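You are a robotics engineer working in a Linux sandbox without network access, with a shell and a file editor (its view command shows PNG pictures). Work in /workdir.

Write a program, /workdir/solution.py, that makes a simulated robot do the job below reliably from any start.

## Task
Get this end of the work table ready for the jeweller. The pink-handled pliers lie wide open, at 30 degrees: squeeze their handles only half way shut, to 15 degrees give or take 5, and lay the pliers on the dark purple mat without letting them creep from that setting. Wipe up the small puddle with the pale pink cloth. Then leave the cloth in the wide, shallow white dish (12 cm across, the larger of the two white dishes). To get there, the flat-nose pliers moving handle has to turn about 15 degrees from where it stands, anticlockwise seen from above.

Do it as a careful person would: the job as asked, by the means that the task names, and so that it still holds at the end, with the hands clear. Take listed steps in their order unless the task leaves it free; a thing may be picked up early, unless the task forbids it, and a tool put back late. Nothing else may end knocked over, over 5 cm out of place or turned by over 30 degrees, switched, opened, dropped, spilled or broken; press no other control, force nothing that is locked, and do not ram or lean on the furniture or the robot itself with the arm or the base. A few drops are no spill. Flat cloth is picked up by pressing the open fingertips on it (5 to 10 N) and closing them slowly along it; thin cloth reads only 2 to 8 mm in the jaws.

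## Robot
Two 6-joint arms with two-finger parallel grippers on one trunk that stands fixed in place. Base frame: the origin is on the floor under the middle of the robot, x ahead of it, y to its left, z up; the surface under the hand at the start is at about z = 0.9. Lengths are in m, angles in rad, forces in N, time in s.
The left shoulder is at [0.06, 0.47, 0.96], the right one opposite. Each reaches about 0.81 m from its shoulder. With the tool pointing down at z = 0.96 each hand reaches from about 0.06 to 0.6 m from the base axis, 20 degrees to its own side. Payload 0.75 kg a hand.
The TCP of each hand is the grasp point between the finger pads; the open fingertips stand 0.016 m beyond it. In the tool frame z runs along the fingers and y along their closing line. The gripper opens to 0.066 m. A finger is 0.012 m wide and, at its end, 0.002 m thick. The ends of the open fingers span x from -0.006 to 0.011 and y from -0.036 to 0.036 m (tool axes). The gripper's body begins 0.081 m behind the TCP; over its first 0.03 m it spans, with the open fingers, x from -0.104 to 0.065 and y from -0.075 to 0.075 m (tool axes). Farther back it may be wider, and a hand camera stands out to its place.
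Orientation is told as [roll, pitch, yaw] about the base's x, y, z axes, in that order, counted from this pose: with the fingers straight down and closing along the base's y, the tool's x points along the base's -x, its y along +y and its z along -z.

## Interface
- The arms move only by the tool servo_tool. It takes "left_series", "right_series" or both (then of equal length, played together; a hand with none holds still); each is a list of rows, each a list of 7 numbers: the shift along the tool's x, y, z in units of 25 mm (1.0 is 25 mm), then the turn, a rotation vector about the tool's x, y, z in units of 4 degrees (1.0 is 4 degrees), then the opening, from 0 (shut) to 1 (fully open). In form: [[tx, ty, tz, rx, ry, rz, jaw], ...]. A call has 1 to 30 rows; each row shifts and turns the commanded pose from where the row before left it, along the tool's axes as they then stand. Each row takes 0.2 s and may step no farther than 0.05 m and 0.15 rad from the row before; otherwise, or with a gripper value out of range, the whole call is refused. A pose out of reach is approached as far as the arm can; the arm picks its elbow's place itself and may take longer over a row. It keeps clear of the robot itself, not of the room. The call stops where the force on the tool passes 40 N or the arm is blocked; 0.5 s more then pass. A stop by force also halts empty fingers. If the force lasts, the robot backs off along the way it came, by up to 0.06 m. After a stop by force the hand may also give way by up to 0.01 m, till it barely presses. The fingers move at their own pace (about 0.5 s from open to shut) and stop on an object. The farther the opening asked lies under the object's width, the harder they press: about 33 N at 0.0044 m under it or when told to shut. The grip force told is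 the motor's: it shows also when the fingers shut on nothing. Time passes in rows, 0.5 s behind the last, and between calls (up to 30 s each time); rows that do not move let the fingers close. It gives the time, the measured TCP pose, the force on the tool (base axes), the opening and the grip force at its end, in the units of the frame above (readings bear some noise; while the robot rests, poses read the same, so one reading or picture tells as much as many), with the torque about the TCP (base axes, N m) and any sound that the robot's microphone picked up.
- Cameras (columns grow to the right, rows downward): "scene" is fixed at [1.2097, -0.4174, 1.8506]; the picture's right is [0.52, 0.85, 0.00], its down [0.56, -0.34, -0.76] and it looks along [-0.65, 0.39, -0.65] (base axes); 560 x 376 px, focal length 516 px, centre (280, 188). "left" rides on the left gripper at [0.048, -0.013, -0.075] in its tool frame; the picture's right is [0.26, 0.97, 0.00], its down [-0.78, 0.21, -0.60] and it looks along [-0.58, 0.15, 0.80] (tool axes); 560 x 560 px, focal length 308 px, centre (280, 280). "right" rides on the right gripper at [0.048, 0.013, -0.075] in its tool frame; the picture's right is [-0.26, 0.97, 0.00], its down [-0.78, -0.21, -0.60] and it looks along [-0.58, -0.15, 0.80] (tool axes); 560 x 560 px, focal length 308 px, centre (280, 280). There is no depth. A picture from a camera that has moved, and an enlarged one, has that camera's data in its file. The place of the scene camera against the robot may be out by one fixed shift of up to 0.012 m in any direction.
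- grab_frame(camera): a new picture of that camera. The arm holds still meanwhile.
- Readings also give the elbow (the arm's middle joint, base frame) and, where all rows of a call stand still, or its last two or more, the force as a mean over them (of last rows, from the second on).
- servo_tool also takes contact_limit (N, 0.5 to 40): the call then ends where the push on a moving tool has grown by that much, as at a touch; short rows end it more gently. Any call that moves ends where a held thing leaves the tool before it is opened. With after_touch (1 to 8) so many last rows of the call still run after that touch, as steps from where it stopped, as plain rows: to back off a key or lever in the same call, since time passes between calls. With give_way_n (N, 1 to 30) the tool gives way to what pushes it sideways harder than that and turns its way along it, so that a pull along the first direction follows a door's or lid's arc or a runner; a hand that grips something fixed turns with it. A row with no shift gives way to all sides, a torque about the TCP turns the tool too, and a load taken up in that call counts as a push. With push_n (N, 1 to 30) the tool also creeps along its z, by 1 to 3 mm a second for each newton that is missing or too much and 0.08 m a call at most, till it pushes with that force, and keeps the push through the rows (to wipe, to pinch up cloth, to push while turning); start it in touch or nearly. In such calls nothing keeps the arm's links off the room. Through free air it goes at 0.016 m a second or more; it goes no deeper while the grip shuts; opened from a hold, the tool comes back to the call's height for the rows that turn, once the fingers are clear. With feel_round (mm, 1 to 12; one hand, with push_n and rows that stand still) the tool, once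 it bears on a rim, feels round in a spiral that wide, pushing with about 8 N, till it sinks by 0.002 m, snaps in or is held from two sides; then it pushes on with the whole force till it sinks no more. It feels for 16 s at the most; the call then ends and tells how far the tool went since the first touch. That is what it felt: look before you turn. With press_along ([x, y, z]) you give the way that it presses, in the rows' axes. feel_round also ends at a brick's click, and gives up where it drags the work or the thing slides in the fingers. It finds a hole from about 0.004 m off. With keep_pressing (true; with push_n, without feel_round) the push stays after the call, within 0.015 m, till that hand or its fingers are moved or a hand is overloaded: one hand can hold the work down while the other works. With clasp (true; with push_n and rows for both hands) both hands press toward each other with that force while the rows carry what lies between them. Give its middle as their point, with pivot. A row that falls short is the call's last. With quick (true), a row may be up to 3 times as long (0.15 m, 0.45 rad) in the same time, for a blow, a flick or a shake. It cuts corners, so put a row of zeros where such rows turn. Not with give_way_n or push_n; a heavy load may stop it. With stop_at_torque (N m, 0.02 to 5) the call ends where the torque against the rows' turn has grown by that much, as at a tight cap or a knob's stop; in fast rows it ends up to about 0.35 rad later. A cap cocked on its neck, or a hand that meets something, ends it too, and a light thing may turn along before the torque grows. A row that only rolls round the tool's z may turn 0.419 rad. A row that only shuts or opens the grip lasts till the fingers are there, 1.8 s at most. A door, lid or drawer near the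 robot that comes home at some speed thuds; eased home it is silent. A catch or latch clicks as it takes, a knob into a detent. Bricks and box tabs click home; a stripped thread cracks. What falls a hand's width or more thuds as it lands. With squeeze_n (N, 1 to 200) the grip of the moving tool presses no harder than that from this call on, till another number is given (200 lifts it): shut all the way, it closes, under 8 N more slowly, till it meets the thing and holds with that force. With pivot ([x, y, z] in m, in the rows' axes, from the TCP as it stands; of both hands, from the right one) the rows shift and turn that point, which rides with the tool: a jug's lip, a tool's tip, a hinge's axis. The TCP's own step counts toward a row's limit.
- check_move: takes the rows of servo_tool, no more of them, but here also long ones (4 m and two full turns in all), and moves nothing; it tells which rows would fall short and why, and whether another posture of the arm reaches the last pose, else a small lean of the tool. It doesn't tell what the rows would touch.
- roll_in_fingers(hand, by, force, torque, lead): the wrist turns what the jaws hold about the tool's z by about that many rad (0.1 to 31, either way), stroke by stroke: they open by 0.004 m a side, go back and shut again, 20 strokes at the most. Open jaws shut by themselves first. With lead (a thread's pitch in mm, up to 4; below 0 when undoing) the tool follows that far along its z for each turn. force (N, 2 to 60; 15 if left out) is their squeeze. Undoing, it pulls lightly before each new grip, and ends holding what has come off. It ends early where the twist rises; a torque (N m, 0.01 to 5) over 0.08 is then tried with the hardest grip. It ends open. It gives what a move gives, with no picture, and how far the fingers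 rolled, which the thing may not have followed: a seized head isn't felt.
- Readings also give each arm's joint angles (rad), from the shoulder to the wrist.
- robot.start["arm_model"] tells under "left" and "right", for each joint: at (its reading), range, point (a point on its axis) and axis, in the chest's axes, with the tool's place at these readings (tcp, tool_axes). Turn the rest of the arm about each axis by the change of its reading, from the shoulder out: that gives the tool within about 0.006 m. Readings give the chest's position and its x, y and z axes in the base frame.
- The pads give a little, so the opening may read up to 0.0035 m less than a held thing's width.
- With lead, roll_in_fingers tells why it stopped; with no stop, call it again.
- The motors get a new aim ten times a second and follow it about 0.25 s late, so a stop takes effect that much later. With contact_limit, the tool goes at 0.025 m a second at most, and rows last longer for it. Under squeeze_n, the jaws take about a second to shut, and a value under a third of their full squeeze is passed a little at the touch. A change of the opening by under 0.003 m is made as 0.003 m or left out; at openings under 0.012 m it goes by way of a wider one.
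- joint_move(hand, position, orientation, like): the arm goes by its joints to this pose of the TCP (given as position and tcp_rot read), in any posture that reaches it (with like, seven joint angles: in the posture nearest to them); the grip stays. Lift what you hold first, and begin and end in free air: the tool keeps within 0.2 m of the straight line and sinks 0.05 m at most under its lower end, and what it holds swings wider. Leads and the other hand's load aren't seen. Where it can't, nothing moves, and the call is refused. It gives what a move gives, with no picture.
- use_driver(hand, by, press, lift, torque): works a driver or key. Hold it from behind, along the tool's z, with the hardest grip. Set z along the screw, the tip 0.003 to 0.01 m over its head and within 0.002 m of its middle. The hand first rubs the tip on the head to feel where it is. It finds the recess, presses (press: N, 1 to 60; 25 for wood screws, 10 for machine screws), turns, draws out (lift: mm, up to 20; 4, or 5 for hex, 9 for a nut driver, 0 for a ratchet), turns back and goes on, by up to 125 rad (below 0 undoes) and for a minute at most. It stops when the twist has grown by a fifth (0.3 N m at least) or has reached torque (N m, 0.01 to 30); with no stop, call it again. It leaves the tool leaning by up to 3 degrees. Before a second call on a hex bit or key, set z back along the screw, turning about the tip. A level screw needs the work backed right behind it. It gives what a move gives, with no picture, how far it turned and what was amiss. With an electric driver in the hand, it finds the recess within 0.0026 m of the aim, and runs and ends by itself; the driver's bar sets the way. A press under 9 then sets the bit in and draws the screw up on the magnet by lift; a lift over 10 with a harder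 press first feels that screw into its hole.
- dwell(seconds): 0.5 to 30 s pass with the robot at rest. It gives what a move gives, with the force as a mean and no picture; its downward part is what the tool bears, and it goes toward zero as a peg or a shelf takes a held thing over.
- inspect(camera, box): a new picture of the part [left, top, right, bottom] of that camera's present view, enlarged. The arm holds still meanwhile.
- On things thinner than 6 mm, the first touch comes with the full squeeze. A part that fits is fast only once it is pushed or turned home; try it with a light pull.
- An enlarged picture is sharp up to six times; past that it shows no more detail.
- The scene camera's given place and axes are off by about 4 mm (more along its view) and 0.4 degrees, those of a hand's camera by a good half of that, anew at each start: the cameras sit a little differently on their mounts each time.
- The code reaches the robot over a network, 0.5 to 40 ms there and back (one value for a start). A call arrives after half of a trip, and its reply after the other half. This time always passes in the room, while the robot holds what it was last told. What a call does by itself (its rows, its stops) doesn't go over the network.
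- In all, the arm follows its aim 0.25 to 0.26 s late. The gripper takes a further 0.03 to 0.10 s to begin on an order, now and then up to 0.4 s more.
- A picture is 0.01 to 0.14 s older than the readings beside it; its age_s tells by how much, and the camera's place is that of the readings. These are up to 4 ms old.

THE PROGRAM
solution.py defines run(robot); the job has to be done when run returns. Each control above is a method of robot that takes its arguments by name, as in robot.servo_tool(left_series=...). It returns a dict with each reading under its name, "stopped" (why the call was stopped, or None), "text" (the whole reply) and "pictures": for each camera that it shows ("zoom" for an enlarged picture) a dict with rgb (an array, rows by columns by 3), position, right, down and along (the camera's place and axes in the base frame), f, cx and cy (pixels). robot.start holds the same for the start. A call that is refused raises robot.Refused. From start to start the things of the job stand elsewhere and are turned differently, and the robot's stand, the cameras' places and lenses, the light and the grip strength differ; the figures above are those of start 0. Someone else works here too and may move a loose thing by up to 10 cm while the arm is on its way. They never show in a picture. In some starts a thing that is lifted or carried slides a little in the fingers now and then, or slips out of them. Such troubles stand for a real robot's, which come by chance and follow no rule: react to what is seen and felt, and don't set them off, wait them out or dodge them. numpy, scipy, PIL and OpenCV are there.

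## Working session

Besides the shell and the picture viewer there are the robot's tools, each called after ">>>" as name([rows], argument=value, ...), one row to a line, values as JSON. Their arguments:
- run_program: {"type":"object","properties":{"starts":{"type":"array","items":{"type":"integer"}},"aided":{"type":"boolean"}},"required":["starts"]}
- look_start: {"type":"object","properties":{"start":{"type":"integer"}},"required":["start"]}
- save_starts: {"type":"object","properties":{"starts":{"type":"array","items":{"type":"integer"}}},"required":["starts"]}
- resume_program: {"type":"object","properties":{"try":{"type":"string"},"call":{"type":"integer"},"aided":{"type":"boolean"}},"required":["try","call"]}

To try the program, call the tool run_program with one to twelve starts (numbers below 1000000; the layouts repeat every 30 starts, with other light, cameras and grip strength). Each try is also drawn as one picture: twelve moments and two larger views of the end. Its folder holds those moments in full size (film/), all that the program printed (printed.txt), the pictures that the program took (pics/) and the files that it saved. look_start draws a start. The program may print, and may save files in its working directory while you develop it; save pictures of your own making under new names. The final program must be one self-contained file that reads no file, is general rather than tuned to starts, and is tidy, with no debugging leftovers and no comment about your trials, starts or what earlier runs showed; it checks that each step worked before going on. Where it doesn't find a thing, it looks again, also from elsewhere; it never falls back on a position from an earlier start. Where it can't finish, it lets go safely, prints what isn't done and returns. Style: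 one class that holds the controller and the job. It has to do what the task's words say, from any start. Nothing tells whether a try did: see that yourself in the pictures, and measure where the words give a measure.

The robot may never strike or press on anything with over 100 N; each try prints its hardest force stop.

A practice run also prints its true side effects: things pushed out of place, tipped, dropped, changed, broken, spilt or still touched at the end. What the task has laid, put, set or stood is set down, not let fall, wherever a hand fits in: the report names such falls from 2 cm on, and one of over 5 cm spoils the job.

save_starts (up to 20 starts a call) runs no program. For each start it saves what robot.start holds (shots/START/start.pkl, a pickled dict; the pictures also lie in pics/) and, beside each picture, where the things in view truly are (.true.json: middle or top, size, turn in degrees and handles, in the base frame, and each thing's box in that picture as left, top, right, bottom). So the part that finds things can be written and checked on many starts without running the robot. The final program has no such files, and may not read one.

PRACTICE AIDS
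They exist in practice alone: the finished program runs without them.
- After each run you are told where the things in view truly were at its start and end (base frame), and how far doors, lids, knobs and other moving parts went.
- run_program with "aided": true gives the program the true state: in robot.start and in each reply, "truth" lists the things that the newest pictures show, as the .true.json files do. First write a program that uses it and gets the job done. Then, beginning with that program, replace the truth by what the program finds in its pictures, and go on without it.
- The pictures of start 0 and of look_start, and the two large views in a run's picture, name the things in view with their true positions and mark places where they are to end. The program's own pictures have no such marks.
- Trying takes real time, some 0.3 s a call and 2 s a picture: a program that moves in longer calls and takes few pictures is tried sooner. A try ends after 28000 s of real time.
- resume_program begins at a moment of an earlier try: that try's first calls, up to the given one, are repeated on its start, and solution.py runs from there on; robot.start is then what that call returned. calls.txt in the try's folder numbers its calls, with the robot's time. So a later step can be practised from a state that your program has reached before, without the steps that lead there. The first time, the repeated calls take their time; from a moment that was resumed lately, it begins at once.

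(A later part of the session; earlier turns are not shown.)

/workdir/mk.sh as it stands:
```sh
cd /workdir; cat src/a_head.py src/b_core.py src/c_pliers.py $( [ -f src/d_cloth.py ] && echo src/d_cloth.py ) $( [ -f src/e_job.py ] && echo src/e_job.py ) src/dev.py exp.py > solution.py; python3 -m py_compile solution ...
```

View /workdir/v/a.png

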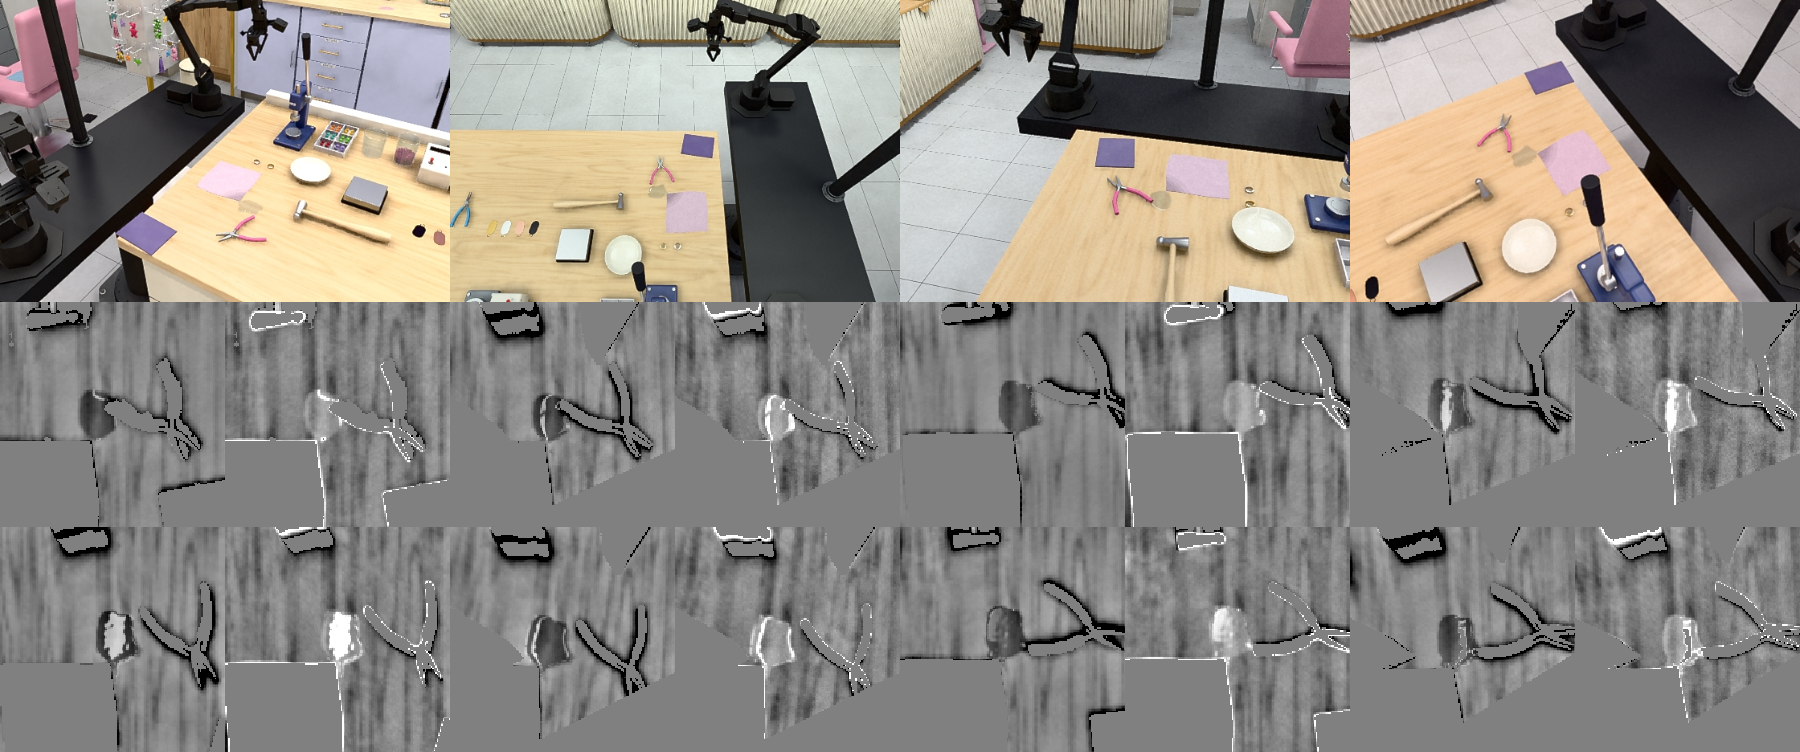

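```bash
cd /workdir && wc -l src/*.py *.py mk.sh && cat src/a_head.py
```

```text
   556 src/a_head.py
   317 src/b_core.py
   176 src/c_pliers.py
    43 src/dev.py
    22 src/e_job.py
    58 devbase.py
     9 exp.py
    17 exp_pliers.py
    70 reg.py
  1062 solution.py
    18 t1.py
    21 t10.py
     7 t11.py
    20 t12.py
    16 t13.py
    32 t14.py
    16 t15.py
    23 t16.py
    19 t17.py
    11 t18.py
    22 t2.py
    24 t3.py
    31 t4.py
    14 t5.py
    11 t6.py
    19 t7.py
    39 t8.py
    18 t9.py
    31 util.py
     1 mk.sh
  2723 total
"""Half shut the pliers and lay them on the mat, wipe up the puddle, leave the cloth in the dish.

All places are kept in the frame of a table map made from the scene camera. The hands' cameras are
matched to that map, which tells how far each hand truly stands from where its motors say it is.
"""
import cv2
import numpy as np
from scipy import ndimage
from scipy.spatial.transform import Rotation

TABLE = 0.9
AREA = (0.2, 0.86, -0.56, 0.6)          # the part of the table plane that is searched: x and y limits
UP = np.array([0.0, 0.0, 1.0])
WOOD = np.array([215.0, 185.0, 140.0], np.float32)   # every picture is balanced to this wood colour

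# The robot.
HANDS = ('left', 'right')
DOWN = np.diag([-1.0, 1.0, -1.0])
OPENING = 0.066
TIP = 0.016                             # fingertips beyond the TCP
PAD = np.array([0.002, 0.0, 0.011])     # middle of the part of the pads that meets a grip lying on the table
PAD_EDGE = np.array([0.008, 0.0, 0.012])   # its edge on the camera's side
STRETCH = 0.59                          # shoulder to wrist, at most
# Balls (x, y, z, radius) that hold the gripper, in the tool's frame.
HAND_BALLS = np.array([[0, 0.045, -0.105, 0.04], [0, -0.045, -0.105, 0.04], [0.035, 0.04, -0.095, 0.033],
                       [0.035, -0.04, -0.095, 0.033], [-0.075, 0, -0.105, 0.035], [-0.06, 0, -0.145, 0.035],
                       [0.008, 0.04, -0.05, 0.028], [0.008, -0.04, -0.05, 0.028], [0, 0, -0.155, 0.045]])

# The pliers: the middle line of one grip when they are shut, from the pivot toward the grip's end.
GRIP_LINE = np.array([[18.5, 8.4], [30.0, 13.8], [44.0, 19.3], [58.0, 21.4], [87.6, 22.2]]) / 1000
GRIP_HALF_WIDTH = 0.0043
PLIERS_HALF_HEIGHT = 0.005
HALF_SHUT = np.radians(15)

MAT = np.array([0.13, 0.10, 0.004])
CLOTH = 0.147
DISH_RADIUS, DISH_HEIGHT = 0.061, 0.021

# The ring press, from the foot of its ram: its blue boxes (base, column, head) and rods of balls that hold all of it.
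PRESS_BOXES = np.array([[[-0.05, -0.055, 0], [0.05, 0.1, 0.018]], [[-0.018, 0.052, 0], [0.018, 0.092, 0.185]],
                        [[-0.019, -0.02, 0.125], [0.019, 0.09, 0.185]]])
PRESS_RODS = np.array([[[0, 0.072, 0.02, 0.028], [0, 0.072, 0.165, 0.028]], [[0, 0, 0.02, 0.03], [0, 0, 0.165, 0.028]],
                       [[0.03, 0.025, 0.162, 0.012], [0.03, -0.063, 0.405, 0.016]]])


def other(hand):
    return HANDS[1 - HANDS.index(hand)]


def turn(vector):
    return Rotation.from_rotvec(vector).as_matrix()


def rotvec(matrix):
    return Rotation.from_matrix(matrix).as_rotvec()


def wrap(angle):
    return (angle + np.pi) % (2 * np.pi) - np.pi


def heading(angle):
    return np.array([np.cos(angle), np.sin(angle), 0.0])


def bearing(vector):
    return float(np.arctan2(vector[1], vector[0]))


def unit(vector):
    return vector / (np.linalg.norm(vector, axis=-1, keepdims=True) + 1e-12)


def at_height(point, z):
    return np.array([point[0], point[1], z])


def aim(yaw, lean=0.0, toward=0.0):
    """Tool axes: pointing down and turned by yaw, then with the fingertips swung toward a bearing."""
    return turn(lean * heading(toward - np.pi / 2)) @ turn(yaw * UP) @ DOWN


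def swing_and_yaw(axes):
    """The lean (a level rotation vector) and the yaw that make up these tool axes."""
    side = np.cross(-UP, axes[:, 2])
    swing = unit(side) * np.arctan2(np.linalg.norm(side), -axes[2, 2])
    return swing, bearing(-(turn(-swing) @ axes)[:, 0])


def project(view, points):
    """Pixel coordinates (pixel middles are whole numbers) and depth of points in a view."""
    local = (np.asarray(points, float) - view['position']) @ view['axes']
    depth = local[..., 2]
    return local[..., :2] / np.maximum(depth, 1e-3)[..., None] * view['f'] + view['centre'], depth


def onto_plane(view, pixels, z):
    """Where the rays of these pixels meet the level plane at height z."""
    flat = (np.asarray(pixels, float) - view['centre']) / view['f']
    rays = np.concatenate([flat, np.ones_like(flat[..., :1])], -1) @ view['axes'].T
    return view['position'] + rays * ((z - view['position'][2]) / np.minimum(rays[..., 2:], -1e-3))


def plane_grid(limits, cell, z):
    xs, ys = np.arange(limits[0], limits[1], cell), np.arange(limits[2], limits[3], cell)
    x, y = np.meshgrid(xs, ys, indexing='ij')
    return np.stack([x, y, np.full_like(x, z)], -1)


def around(point, reach):
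    return (point[0] - reach, point[0] + reach, point[1] - reach, point[1] + reach)


def from_above(view, grid, steepness=0.3):
    """The view resampled on a level grid, and where that is really seen (not hidden by the black robot)."""
    pixels, depth = project(view, grid)
    height, width = view['image'].shape[:2]
    u, v = (np.clip(pixels[..., k], -9, 2000).astype(np.float32) for k in (0, 1))
    seen = (depth > 0.02) & (u > 1) & (u < width - 2) & (v > 1) & (v < height - 2)
    seen &= cv2.remap(view['hidden'], u, v, cv2.INTER_NEAREST) == 0
    seen &= unit(view['position'] - grid)[..., 2] > steepness
    return cv2.remap(view['image'], u, v, cv2.INTER_LINEAR) * seen[..., None], seen


def blur(values, sigma, mask=None):
    """Gaussian blur; with a mask, the mean of the masked values only."""
    values = values.astype(np.float32)
    if mask is None:
        return cv2.GaussianBlur(values, (0, 0), sigma)
    weight = mask.astype(np.float32)
    total = cv2.GaussianBlur(weight, (0, 0), sigma) + 1e-6
    if values.ndim == 3:
        weight, total = weight[..., None], total[..., None]
    return cv2.GaussianBlur(values * weight, (0, 0), sigma) / total


def grow(mask, cells):
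    """Widen a mask by so many cells, or narrow it if the number is negative."""
    disc = cv2.getStructuringElement(cv2.MORPH_ELLIPSE, (2 * abs(cells) + 1,) * 2)
    return (cv2.dilate if cells > 0 else cv2.erode)(mask.astype(np.uint8), disc) > 0


def pattern(image, seen):
    """The fine pattern of a picture of the table, free of its brightness and contrast."""
    r, g, b = cv2.split(np.log(image + 8))
    layers = cv2.merge([(r + g + b) / 3, 2 * (r - b), 2 * g - r - b])
    band = blur(layers, 1.5, seen) - blur(layers, 4.5, seen)
    strength = np.sqrt(blur((band ** 2).sum(2), 6, seen) + 0.006 ** 2)
    return band * (seen / strength)[..., None].astype(np.float32)


def grip_lines(pliers):
    """The middle lines of the two grips for pliers given as (x, y, z, bearing of the grips, opening)."""
    lines = []
    for side in (1, -1):
        line = np.c_[GRIP_LINE * [1, side], np.zeros(len(GRIP_LINE))]
        lines.append(pliers[:3] + line @ turn((pliers[3] + side * pliers[4] / 2) * UP).T)
    return lines


def tube(line):
    """An eight-sided tube as thick as a grip along a level line, as a list of convex pieces."""
    angles = np.arange(8)[:, None] * np.pi / 4 + np.pi / 8
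    wide, high = np.array([GRIP_HALF_WIDTH, PLIERS_HALF_HEIGHT]) / np.cos(np.pi / 8)
    across = np.cross(UP, unit(np.gradient(line, axis=0)))
    rings = [p + wide * np.cos(angles) * a + high * np.sin(angles) * UP for p, a in zip(line, across)]
    return [np.vstack(pair) for pair in zip(rings, rings[1:])]


def grip_solids(pliers):
    return [piece for line in grip_lines(pliers) for piece in tube(line)]


def shank_solids(pliers):
    return [piece for line in grip_lines(pliers) for piece in tube(np.array([pliers[:3], line[0]]))]


def outline(view, solids, corner, shape):
    """How much of each pixel in a window of the view these convex solids cover."""
    canvas = np.zeros((shape[0] * 3, shape[1] * 3), np.uint8)
    for solid in solids:
        pixels = np.clip((project(view, solid)[0] - corner) * 3 + 1, -9000, 9000)
        cv2.fillConvexPoly(canvas, cv2.convexHull(np.round(pixels * 16).astype(np.int32)), 255, cv2.LINE_8, 4)
    return cv2.resize(canvas, shape[::-1], interpolation=cv2.INTER_AREA).astype(np.float32) / 255


def fit_outline(view, cover, seen, solids_of, guess, spread, blurs):
    """Adjust the parameters of a shape till its outline matches a soft mask; gives them and the overlap."""
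    pixels = project(view, np.vstack(solids_of(guess)))[0]
    margin = int(4 * blurs[0] + 6)
    low = np.clip(pixels.min(0) - margin, 0, cover.shape[::-1]).astype(int)
    high = np.clip(pixels.max(0) + margin, 0, cover.shape[::-1]).astype(int)
    if (high - low).min() < 12:
        return guess, 0.0
    cover, seen = (a[low[1]:high[1], low[0]:high[0]] for a in (cover, seen))
    nudges = np.diag(spread) / 15
    state = np.array(guess, float)

    def drawn(parameters):
        return outline(view, solids_of(parameters), low, cover.shape) * seen

    for sigma in blurs:
        for _ in range(3):
            miss = blur(cover * seen - drawn(state), sigma).ravel()
            slopes = np.stack([blur(drawn(state + d) - drawn(state - d), sigma).ravel() * 7.5 for d in nudges], 1)
            step = np.linalg.solve(slopes.T @ slopes + 0.3 * np.eye(len(state)),
                                   slopes.T @ miss - 0.3 * (state - guess) / spread)
            state += np.clip(step, -1, 1) * spread
    model = drawn(state)
    near = grow(model > 0.3, 4) & seen
    return state, float(np.minimum(model, cover)[near].sum() / (np.maximum(model, cover)[near].sum() + 20))


def make_view(picture, area=AREA):
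    """A picture with its camera, balanced on the wood's colour, and the part of the table plane to search in it."""
    axes = np.stack([picture[name] for name in ('right', 'down', 'along')], 1)
    view = {'position': np.array(picture['position'], float), 'axes': turn(rotvec(axes)), 'f': picture['f'],
            'centre': np.array([picture['cx'], picture['cy']]) - 0.5, 'area': area}
    image = cv2.GaussianBlur(picture['rgb'].astype(np.float32), (0, 0), 0.7)
    rows, columns = np.mgrid[0:image.shape[0]:4, 0:image.shape[1]:4]
    x, y, _ = np.moveaxis(onto_plane(view, np.stack([columns, rows], -1), TABLE), -1, 0)
    colours = image[::4, ::4][(x > area[0]) & (x < area[1]) & (y > area[2]) & (y < area[3])]
    r, g, b = colours.T
    woody = colours[(r > 1.17 * b) & (g > 1.07 * b) & (r >= g) & (r > 90)]
    if len(woody) > 100:
        image *= WOOD / np.median(woody, 0)
    view['image'] = image
    view['hidden'] = grow(grow(image.max(2) < 58, -1), 5).astype(np.uint8)
    return view


def pinkness(image):
    """Red over green, as on the grips; red things with no blue in them don't count."""
    r, g, b = cv2.split(image)
    return np.where(b > 0.9 * g, r - g, np.minimum(r - g, 35))


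def find_pliers(view, base=TABLE, guess=None):
    """The pliers in a view, or None: their pose (x, y, z, bearing of the grips, opening), how much farther off
    they are by their size than the view's pose says, how well they fit and what share of them shows."""
    z = base + PLIERS_HALF_HEIGHT
    if guess is None:
        cell, half = 0.002, 50
        grid = plane_grid(view['area'], cell, z)
        image, seen = from_above(view, grid)
        pink = np.clip((pinkness(image) - 50) / 30, 0, 1)
        evidence = np.pad((pink - 0.3) * seen, half).astype(np.float32)
        best = 25
        for opening in np.radians([0, 10, 20, 30]):
            for angle in np.radians(np.arange(0, 360, 8)):
                shape = np.zeros((2 * half + 1,) * 2, np.float32)
                for line in grip_lines(np.array([0, 0, 0, angle, opening])):
                    cv2.polylines(shape, [np.round(line[:, 1::-1] / cell + half).astype(np.int32)], False, 1, 3)
                _, score, _, (j, i) = cv2.minMaxLoc(cv2.matchTemplate(evidence, shape, cv2.TM_CCORR))
                if score > best:
                    best, guess = score, np.r_[grid[i, j], angle, opening]
        if guess is None:
            return None
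    pink = pinkness(view['image'])
    covered = outline(view, grip_solids(guess), np.zeros(2), pink.shape) > 0.5
    if covered.sum() < 20:
        return None
    level = max(np.percentile(pink[grow(covered, 4)], 90), 70)
    cover = np.clip((pink - (level + 30) / 2) / (0.6 * (level - 30)) + 0.5, 0, 1)
    sight = guess[:3] - view['position']
    per_mm = view['f'] / np.linalg.norm(sight) / 1000

    def pliers_of(state):
        return np.r_[view['position'] + (at_height(state, z) - view['position']) * state[2], state[3:]]

    state, seen = np.r_[guess[:2], 1.0, guess[3:]], view['hidden'] == 0
    for blurs in ([max(1.0, 3 * per_mm), max(0.8, 1.5 * per_mm)], [max(0.7, 0.7 * per_mm)]):
        state, overlap = fit_outline(view, cover, seen, lambda s: grip_solids(pliers_of(s)), state,
                                     np.array([0.006, 0.006, 0.04, 0.15, 0.15]), blurs)
        # Seen from the jaws' side, the steel shanks hide the near ends of the grips.
        if (pliers_of(state)[:3] - view['position']) @ heading(state[3]) > 0:
            seen = seen & (outline(view, shank_solids(pliers_of(state)), np.zeros(2), pink.shape) < 0.5)
    pixels = project(view, np.vstack([np.linspace(line[:-1], line[1:], 5).reshape(-1, 3)
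                                      for line in grip_lines(pliers_of(state))]))[0]
    shown = ndimage.map_coordinates((view['hidden'] == 0).astype(float), pixels.T[::-1], order=0).reshape(2, -1)
    if overlap < 0.62 or shown.mean(1).min() < 0.2 or not -0.12 < state[4] < 0.65 or abs(state[2] - 1) > 0.2:
        return None
    return {'pose': np.r_[state[:2], z, state[3:]], 'scale': state[2], 'overlap': overlap, 'shown': shown.mean()}


def shifted(view, rotation, shift):
    return dict(view, axes=turn(rotation) @ view['axes'], position=view['position'] + shift)


def match_to_map(view, scene_views, search):
    """Correct a hand camera's pose so that its picture lies on the scene camera's; gives it and the likeness."""
    prior = view
    height = view['position'][2] - TABLE
    middle = view['position'] + at_height(view['axes'][:, 2], 0) * height * 0.8
    total, likeness = np.zeros(6), 0.0
    finest = float(np.clip(height / 130, 0.0011, 0.002))
    for cell, rounds in ((0.004, 7), ((0.004 * finest) ** 0.5, 5), (finest, 4)):
        grid = plane_grid(around(middle, 1.15 * height + search), cell, TABLE)
        chart, charted = np.zeros(grid.shape, np.float32), np.zeros(grid.shape[:2], bool)
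        for scene in scene_views:
            image, seen = from_above(scene, grid)
            chart[seen] = image[seen]
            charted |= seen
        charted &= grow(chart[..., 0] - chart[..., 2] > 45, int(0.02 / cell))
        known = pattern(chart, charted)
        known_slopes = np.gradient(known, cell, axis=(0, 1))
        smooth = dict(view, image=blur(view['image'], 0.35 * cell * view['f'] / height))
        if cell == 0.004:
            span = int(search / cell)
            scores = cv2.matchTemplate(np.pad(known, ((span, span), (span, span), (0, 0))),
                                       pattern(*from_above(smooth, grid)), cv2.TM_CCORR)
            total[3:5] = (np.array(np.unravel_index(scores.argmax(), scores.shape)) - span) * cell
        for _ in range(rounds):
            smooth = shifted(dict(prior, image=smooth['image']), total[:3], total[3:])
            image, seen = from_above(smooth, grid)
            both = grow(seen & charted, -3)
            if both.sum() < 200:
                return prior, 0.0
            own = pattern(image, seen)
            agree, own_power, known_power = cv2.split(blur(
                cv2.merge([(own * known).sum(2), (own ** 2).sum(2), (known ** 2).sum(2)]), 7, both))
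            likeness = np.clip(agree / np.sqrt(own_power * known_power + 1e-6), 0, 1)[both]
            rays = grid[both] - smooth['position']
            weight = likeness * unit(rays)[:, 2] ** 2
            # How a seen point slides on the table as the camera turns and shifts.
            moves = np.stack([np.cross(axis, rays) for axis in np.eye(3)]
                             + [np.broadcast_to(axis, rays.shape) for axis in np.eye(3)], -1)
            slides = moves[:, :2] - (rays[:, :2] / rays[:, 2:])[..., None] * moves[:, 2:]
            slopes = np.stack([(a + b)[both] / 2 for a, b in zip(np.gradient(own, cell, axis=(0, 1)), known_slopes)], -1)
            jacobian = ((slopes @ slides) * weight[:, None, None]).reshape(-1, 6)
            miss = ((own - known)[both] * weight[:, None]).ravel()
            pull = np.array([300.0] * 3 + [3000.0] * 3)
            total += 1.3 * np.linalg.solve(jacobian.T @ jacobian + np.diag(pull), jacobian.T @ miss - pull * total)
    return shifted(prior, total[:3], total[3:]), float(np.average(likeness, weights=unit(rays)[:, 2] ** 4))


def mount_error(view, width):
    """How far a hand's camera (posed in the tool's frame) is from its given place, told by the open fingertips."""
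    rows, columns = np.nonzero(view['image'].max(2) < 95)
    dark = np.c_[columns, rows]
    slopes, misses = [], []
    for side in (-1, 1):
        tip = np.array([0.008, side * (width / 2 + 0.0013), 0.015])
        expected = project(view, tip)[0]
        slope = (project(view, tip + 0.001 * np.eye(3))[0] - expected).T
        near = dark[np.linalg.norm(dark - expected, axis=1) < 30]
        if len(near) < 100:
            return None
        found = near[np.argsort(near @ slope @ [1, 0, 1])[-20:]].mean(0)
        if np.linalg.norm(found - expected) > 22:
            return None
        slopes.append(slope)
        misses.append(found - expected)
    return -np.linalg.lstsq(np.vstack(slopes), np.concatenate(misses), rcond=None)[0] / 1000


def span_across_grips(opening, along, side):
    """The jaws' opening that meets both grips so far behind the pivot, from outside (side 1) or inside (-1)."""
    line = grip_lines(np.array([0, 0, 0, 0, opening]))[0]
    edge = line + side * GRIP_HALF_WIDTH * np.cross(UP, unit(np.gradient(line, axis=0)))
    return 2 * float(np.interp(along, edge[:, 0], edge[:, 1])) - (0.012 if side < 0 else 0.0)


def box(low, high):
    return np.array([[x, y, z] for x in (low[0], high[0]) for y in (low[1], high[1]) for z in (low[2], high[2])])


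def blobs(mask):
    """The connected parts of a mask, the largest first."""
    labels, count = ndimage.label(mask)
    sizes = ndimage.sum(mask, labels, range(1, count + 1))
    return [labels == index + 1 for index in np.argsort(sizes)[::-1][:8]]


def tints(image):
    """Red over green and blue over green, which shade leaves nearly alone."""
    r, g, b = cv2.split(image + 4)
    return r / g, b / g


def cloth_colour(image):
    red, blue = tints(image)
    return (red > 1.07) & (red < 1.4) & (blue > 0.94) & (blue < 1.03 * red) & (image[..., 1] > 60)


def spread_out(view, mask, z, cell=0.002):
    """A mask of a view laid on the level plane at height z, cleared of specks; also its grid and what is seen."""
    grid = plane_grid(view['area'], cell, z)
    flat, seen = from_above(dict(view, image=cv2.merge([mask.astype(np.float32)] * 3)), grid)
    return grow(grow(flat[..., 0] > 0.5, -2), 2), grid, seen


def blurs_for(view, point):
    per_mm = view['f'] / np.linalg.norm(view['position'] - point) / 1000
    return [max(1.5, 5 * per_mm), max(0.8, 1.5 * per_mm)]


def find_mat(view, guess=None):
    """The mat as (x, y, z of its top, bearing of its long side), or None."""
    red, blue = tints(view['image'])
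    sure = (blue > 1.22) & (blue > 1.08 * red) & (red > 1.0)
    purple = np.clip((blue - 1.03) / 0.3 + 0.5, 0, 1) * grow(sure, 3)
    guesses = [] if guess is None else [guess[[0, 1, 3]]]
    flat, grid, _ = spread_out(view, sure, TABLE + MAT[2])
    parts = blobs(grow(grow(flat, 6), -6))
    share = parts[0].sum() * 0.002 ** 2 / (MAT[0] * MAT[1]) if parts else 0.0
    if not (0.15 if guesses else 0.6) < share < 1.5:
        return None
    (x, y), _, angle = cv2.minAreaRect(grid[parts[0]][:, :2].astype(np.float32))
    if share > 0.6:
        guesses += [np.array([x, y, np.radians(angle + quarter)]) for quarter in (0, 90)]
    blurs = blurs_for(view, [x, y, TABLE])
    steel = (purple < 0.5) & (red - blue < 0.1) & grow(sure, int(2 * blurs[0]))
    seen = (view['hidden'] == 0) & ~grow(pinkness(view['image']) > 60, 2) & ~steel
    slab = box(-MAT / 2, MAT / 2)
    fits = [fit_outline(view, purple, seen, lambda s: [at_height(s, TABLE + MAT[2] / 2) + slab @ turn(s[2] * UP).T],
                        start, np.array([0.012, 0.012, 0.15]), blurs) for start in guesses]
    state, overlap = max(fits, key=lambda fit: fit[1])
    return np.array([state[0], state[1], TABLE + MAT[2], state[2]]) if overlap > 0.75 else None


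def find_cloth(view, base=TABLE):
    """The cloth in a view, or None: its middle, its outline on the table and what share of its edge shows."""
    mask, z = cloth_colour(view['image']), base
    for _ in range(2):
        flat, grid, seen = spread_out(view, mask, z)
        parts = blobs(grow(grow(flat, 6), -6))
        if not parts or parts[0].sum() * 0.002 ** 2 < 0.07 * CLOTH ** 2:
            return None
        hull = cv2.convexHull(grid[parts[0]][:, :2].astype(np.float32))
        moments = cv2.moments(hull)
        # The less table it covers, the higher it is heaped.
        z = base + 0.025 * np.clip(1.3 - 1.5 * moments['m00'] / CLOTH ** 2, 0, 1)
    edge = grow(parts[0], 3) & ~parts[0]
    return {'middle': np.array([moments['m10'] / moments['m00'], moments['m01'] / moments['m00'], base]),
            'outline': hull[:, 0], 'shown': seen[edge].mean(), 'height': 2 * (z - base)}


def cloth_overlap(view, cloth):
    """How well a view agrees with the outline that the cloth had in an earlier one."""
    flat, grid, seen = spread_out(view, cloth_colour(view['image']), cloth['middle'][2] + cloth['height'] / 2)
    corners = np.round((cloth['outline'] - grid[0, 0, :2])[:, ::-1] / 0.002).astype(np.int32)
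    expected = cv2.fillConvexPoly(np.zeros(flat.shape, np.uint8), corners, 1) > 0
    return (flat & expected).sum() / (((flat | expected) & seen).sum() + 1)


def wetness(view, limits):
    """Points of the table, how much darker and less yellow than the wood round them they look, and which are bare.
    The grain, which is darker and more yellow, cancels out."""
    grid = plane_grid(limits, 0.002, TABLE)
    image, seen = from_above(view, grid)
    red, blue = tints(image)
    woody = seen & (red > 1.03) & (red < 1.3) & (blue > 0.66) & (blue < 0.92)
    glints = seen & (image[..., 1] > WOOD[1]) & (red < 1.1) & (blue > 0.8) & (blue < 1.02)
    glints &= ~grow(grow(glints & ~woody, -4), 8)
    bare = grow(woody | glints, -4)
    level = np.log(blue) - 0.4 * np.log(image[..., 1] + 4)
    dry = bare & ~grow(level - blur(level, 20, bare) > 0.03, 2)
    return grid, blur(np.minimum(level - blur(level, 12, dry), 0.12), 1.0, bare) * bare, bare


def find_puddle(view):
    """The points of the table that the puddle covers, or None."""
    grid, wet, _ = wetness(view, view['area'])
    parts = blobs(grow(grow(grow(wet > 0.045, 3), -7), 4))
    part = max(parts, key=lambda part: wet[part].sum(), default=None)
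    return None if part is None or not 0.0005 < part.sum() * 0.002 ** 2 < 0.008 else grid[part]


def find_drops(view, middle):
    """The points that are still wet round a place on the table; None if the place doesn't show well."""
    grid, wet, bare = wetness(view, around(middle, 0.15))
    distance = np.linalg.norm(grid - middle, axis=-1)
    if bare[distance < 0.04].mean() < 0.85:
        return None
    return grid[grow(grow(wet > 0.045, -1), 1) & (distance < 0.08)]


def dish_solid(x, y, scale=1.0):
    ring = np.array([heading(angle) for angle in np.arange(24) * np.pi / 12]) * DISH_RADIUS * scale
    return [x, y, TABLE] + np.vstack([ring + DISH_HEIGHT * UP, 0.65 * ring])


def find_dish(view):
    """The middle of the wide white dish's bottom, or None. The cloth may hide a part of it."""
    red, blue = tints(view['image'])
    white = (red < 1.08) & (blue > 0.86) & (blue < 1.08) & (view['image'][..., 1] > 110)
    view = dict(view, hidden=view['hidden'] | grow(grow(cloth_colour(view['image']), -2), 4))
    flat, grid, seen = spread_out(view, white, TABLE + DISH_HEIGHT, 0.004)
    radii = np.hypot(*np.mgrid[-21:22, -21:22]) * 0.004 / DISH_RADIUS
    inside, outside = (cv2.filter2D(np.where(flat, 1.0, -1.0) * seen, -1, ring / ring.sum())
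                       for ring in (abs(radii - 0.75) < 0.2, abs(radii - 1.25) < 0.13))
    scores = (inside - outside) * (inside > 0.2)
    if scores.max() < 0.7:
        return None
    x, y, _ = grid[np.unravel_index(scores.argmax(), scores.shape)]
    state, overlap = fit_outline(view, white.astype(np.float32), view['hidden'] == 0, lambda s: [dish_solid(*s)],
                                 np.array([x, y, 1.0]), np.array([0.01, 0.01, 0.06]), blurs_for(view, [x, y, TABLE]))
    return np.array([state[0], state[1], TABLE + 0.004]) if overlap > 0.7 and abs(state[2] - 1) < 0.15 else None


def cloth_in_dish(view, dish):
    """Whether the cloth shows in the dish, with hardly any of it hanging over the rim."""
    cloth = find_cloth(view, dish[2])
    if cloth is None or np.linalg.norm(cloth['middle'] - dish) > 0.035:
        return False
    solid = dish_solid(*dish[:2], 1.1)
    room = outline(view, [np.vstack([solid, solid[24:] + 0.06 * UP])], np.zeros(2), view['hidden'].shape) > 0.5
    parts = [part for part in blobs(grow(grow(cloth_colour(view['image']), -1), 1)) if (part & room).any()]
    return bool(parts) and room[np.any(parts, axis=0)].mean() > 0.92


def find_press(view):
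    """The foot of the ram of the blue press, the one tall thing near the work, which stands square; or None."""
    red, blue = tints(view['image'])
    cover = ((blue > 1.45 * red) & (red < 1.0)).astype(np.float32)
    inner = np.vstack([box(*np.linspace(low, high, 7)[[k, -1 - k]]) for low, high in PRESS_BOXES for k in (1, 2)])
    spots = plane_grid(view['area'], 0.008, TABLE).reshape(-1, 1, 3)
    pixels, depth = project(view, spots + inner)
    u, v = (np.clip(pixels[..., k], -9, 2000).astype(np.float32) for k in (0, 1))
    scores = (cv2.remap(blur(cover, 2), u, v, cv2.INTER_LINEAR) * (depth > 0.05)).mean(1)
    if scores.max() < 0.42:
        return None
    spot = spots[scores.argmax(), 0]
    state, overlap = fit_outline(view, cover, (cover > 0) | (view['hidden'] == 0) & (abs(red - blue) > 0.15),
                                 lambda s: [at_height(s, TABLE) + box(*limits) for limits in PRESS_BOXES],
                                 spot[:2], np.array([0.012, 0.012]), blurs_for(view, spot))
    return at_height(state, TABLE) if overlap > 0.55 else None


def find_table(view):
    """The area to search, cut back to the table's near edge and its right end, with a margin for what overhangs."""
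    red, blue = tints(view['image'])
    flat, grid, _ = spread_out(view, (red > 1.07) & (blue < 0.84), TABLE, 0.004)
    x, y, _ = grid[blobs(flat)[0]].T
    return x.min() - 0.04, AREA[1], y.min() - 0.04, AREA[3]


def find_room(view, shoulders):
    """A bare place for the heaped cloth that both arms reach as easily as may be."""
    red, blue = tints(view['image'])
    bare, grid, _ = spread_out(view, (red > 1.03) & (blue > 0.66) & (blue < 0.88) | grow(cloth_colour(view['image']), 3),
                               TABLE)
    room = ndimage.distance_transform_edt(np.pad(bare, 1))[1:-1, 1:-1] * 0.002
    cost = np.max([np.linalg.norm(grid - shoulder, axis=-1) for shoulder in shoulders], 0) + 4 * np.maximum(0.08 - room, 0)
    return grid[np.unravel_index(cost.argmin(), cost.shape)]


def inside_mat(mat, points):
    """How far points lie inside the mat's edge (below zero: outside)."""
    local = (np.asarray(points)[..., :3] - mat[:3]) @ turn(mat[3] * UP)
    return (MAT[:2] / 2 - np.abs(local[..., :2])).min(-1)


def pliers_middle(pliers):
    return pliers[:3] + 0.022 * heading(pliers[3])
```

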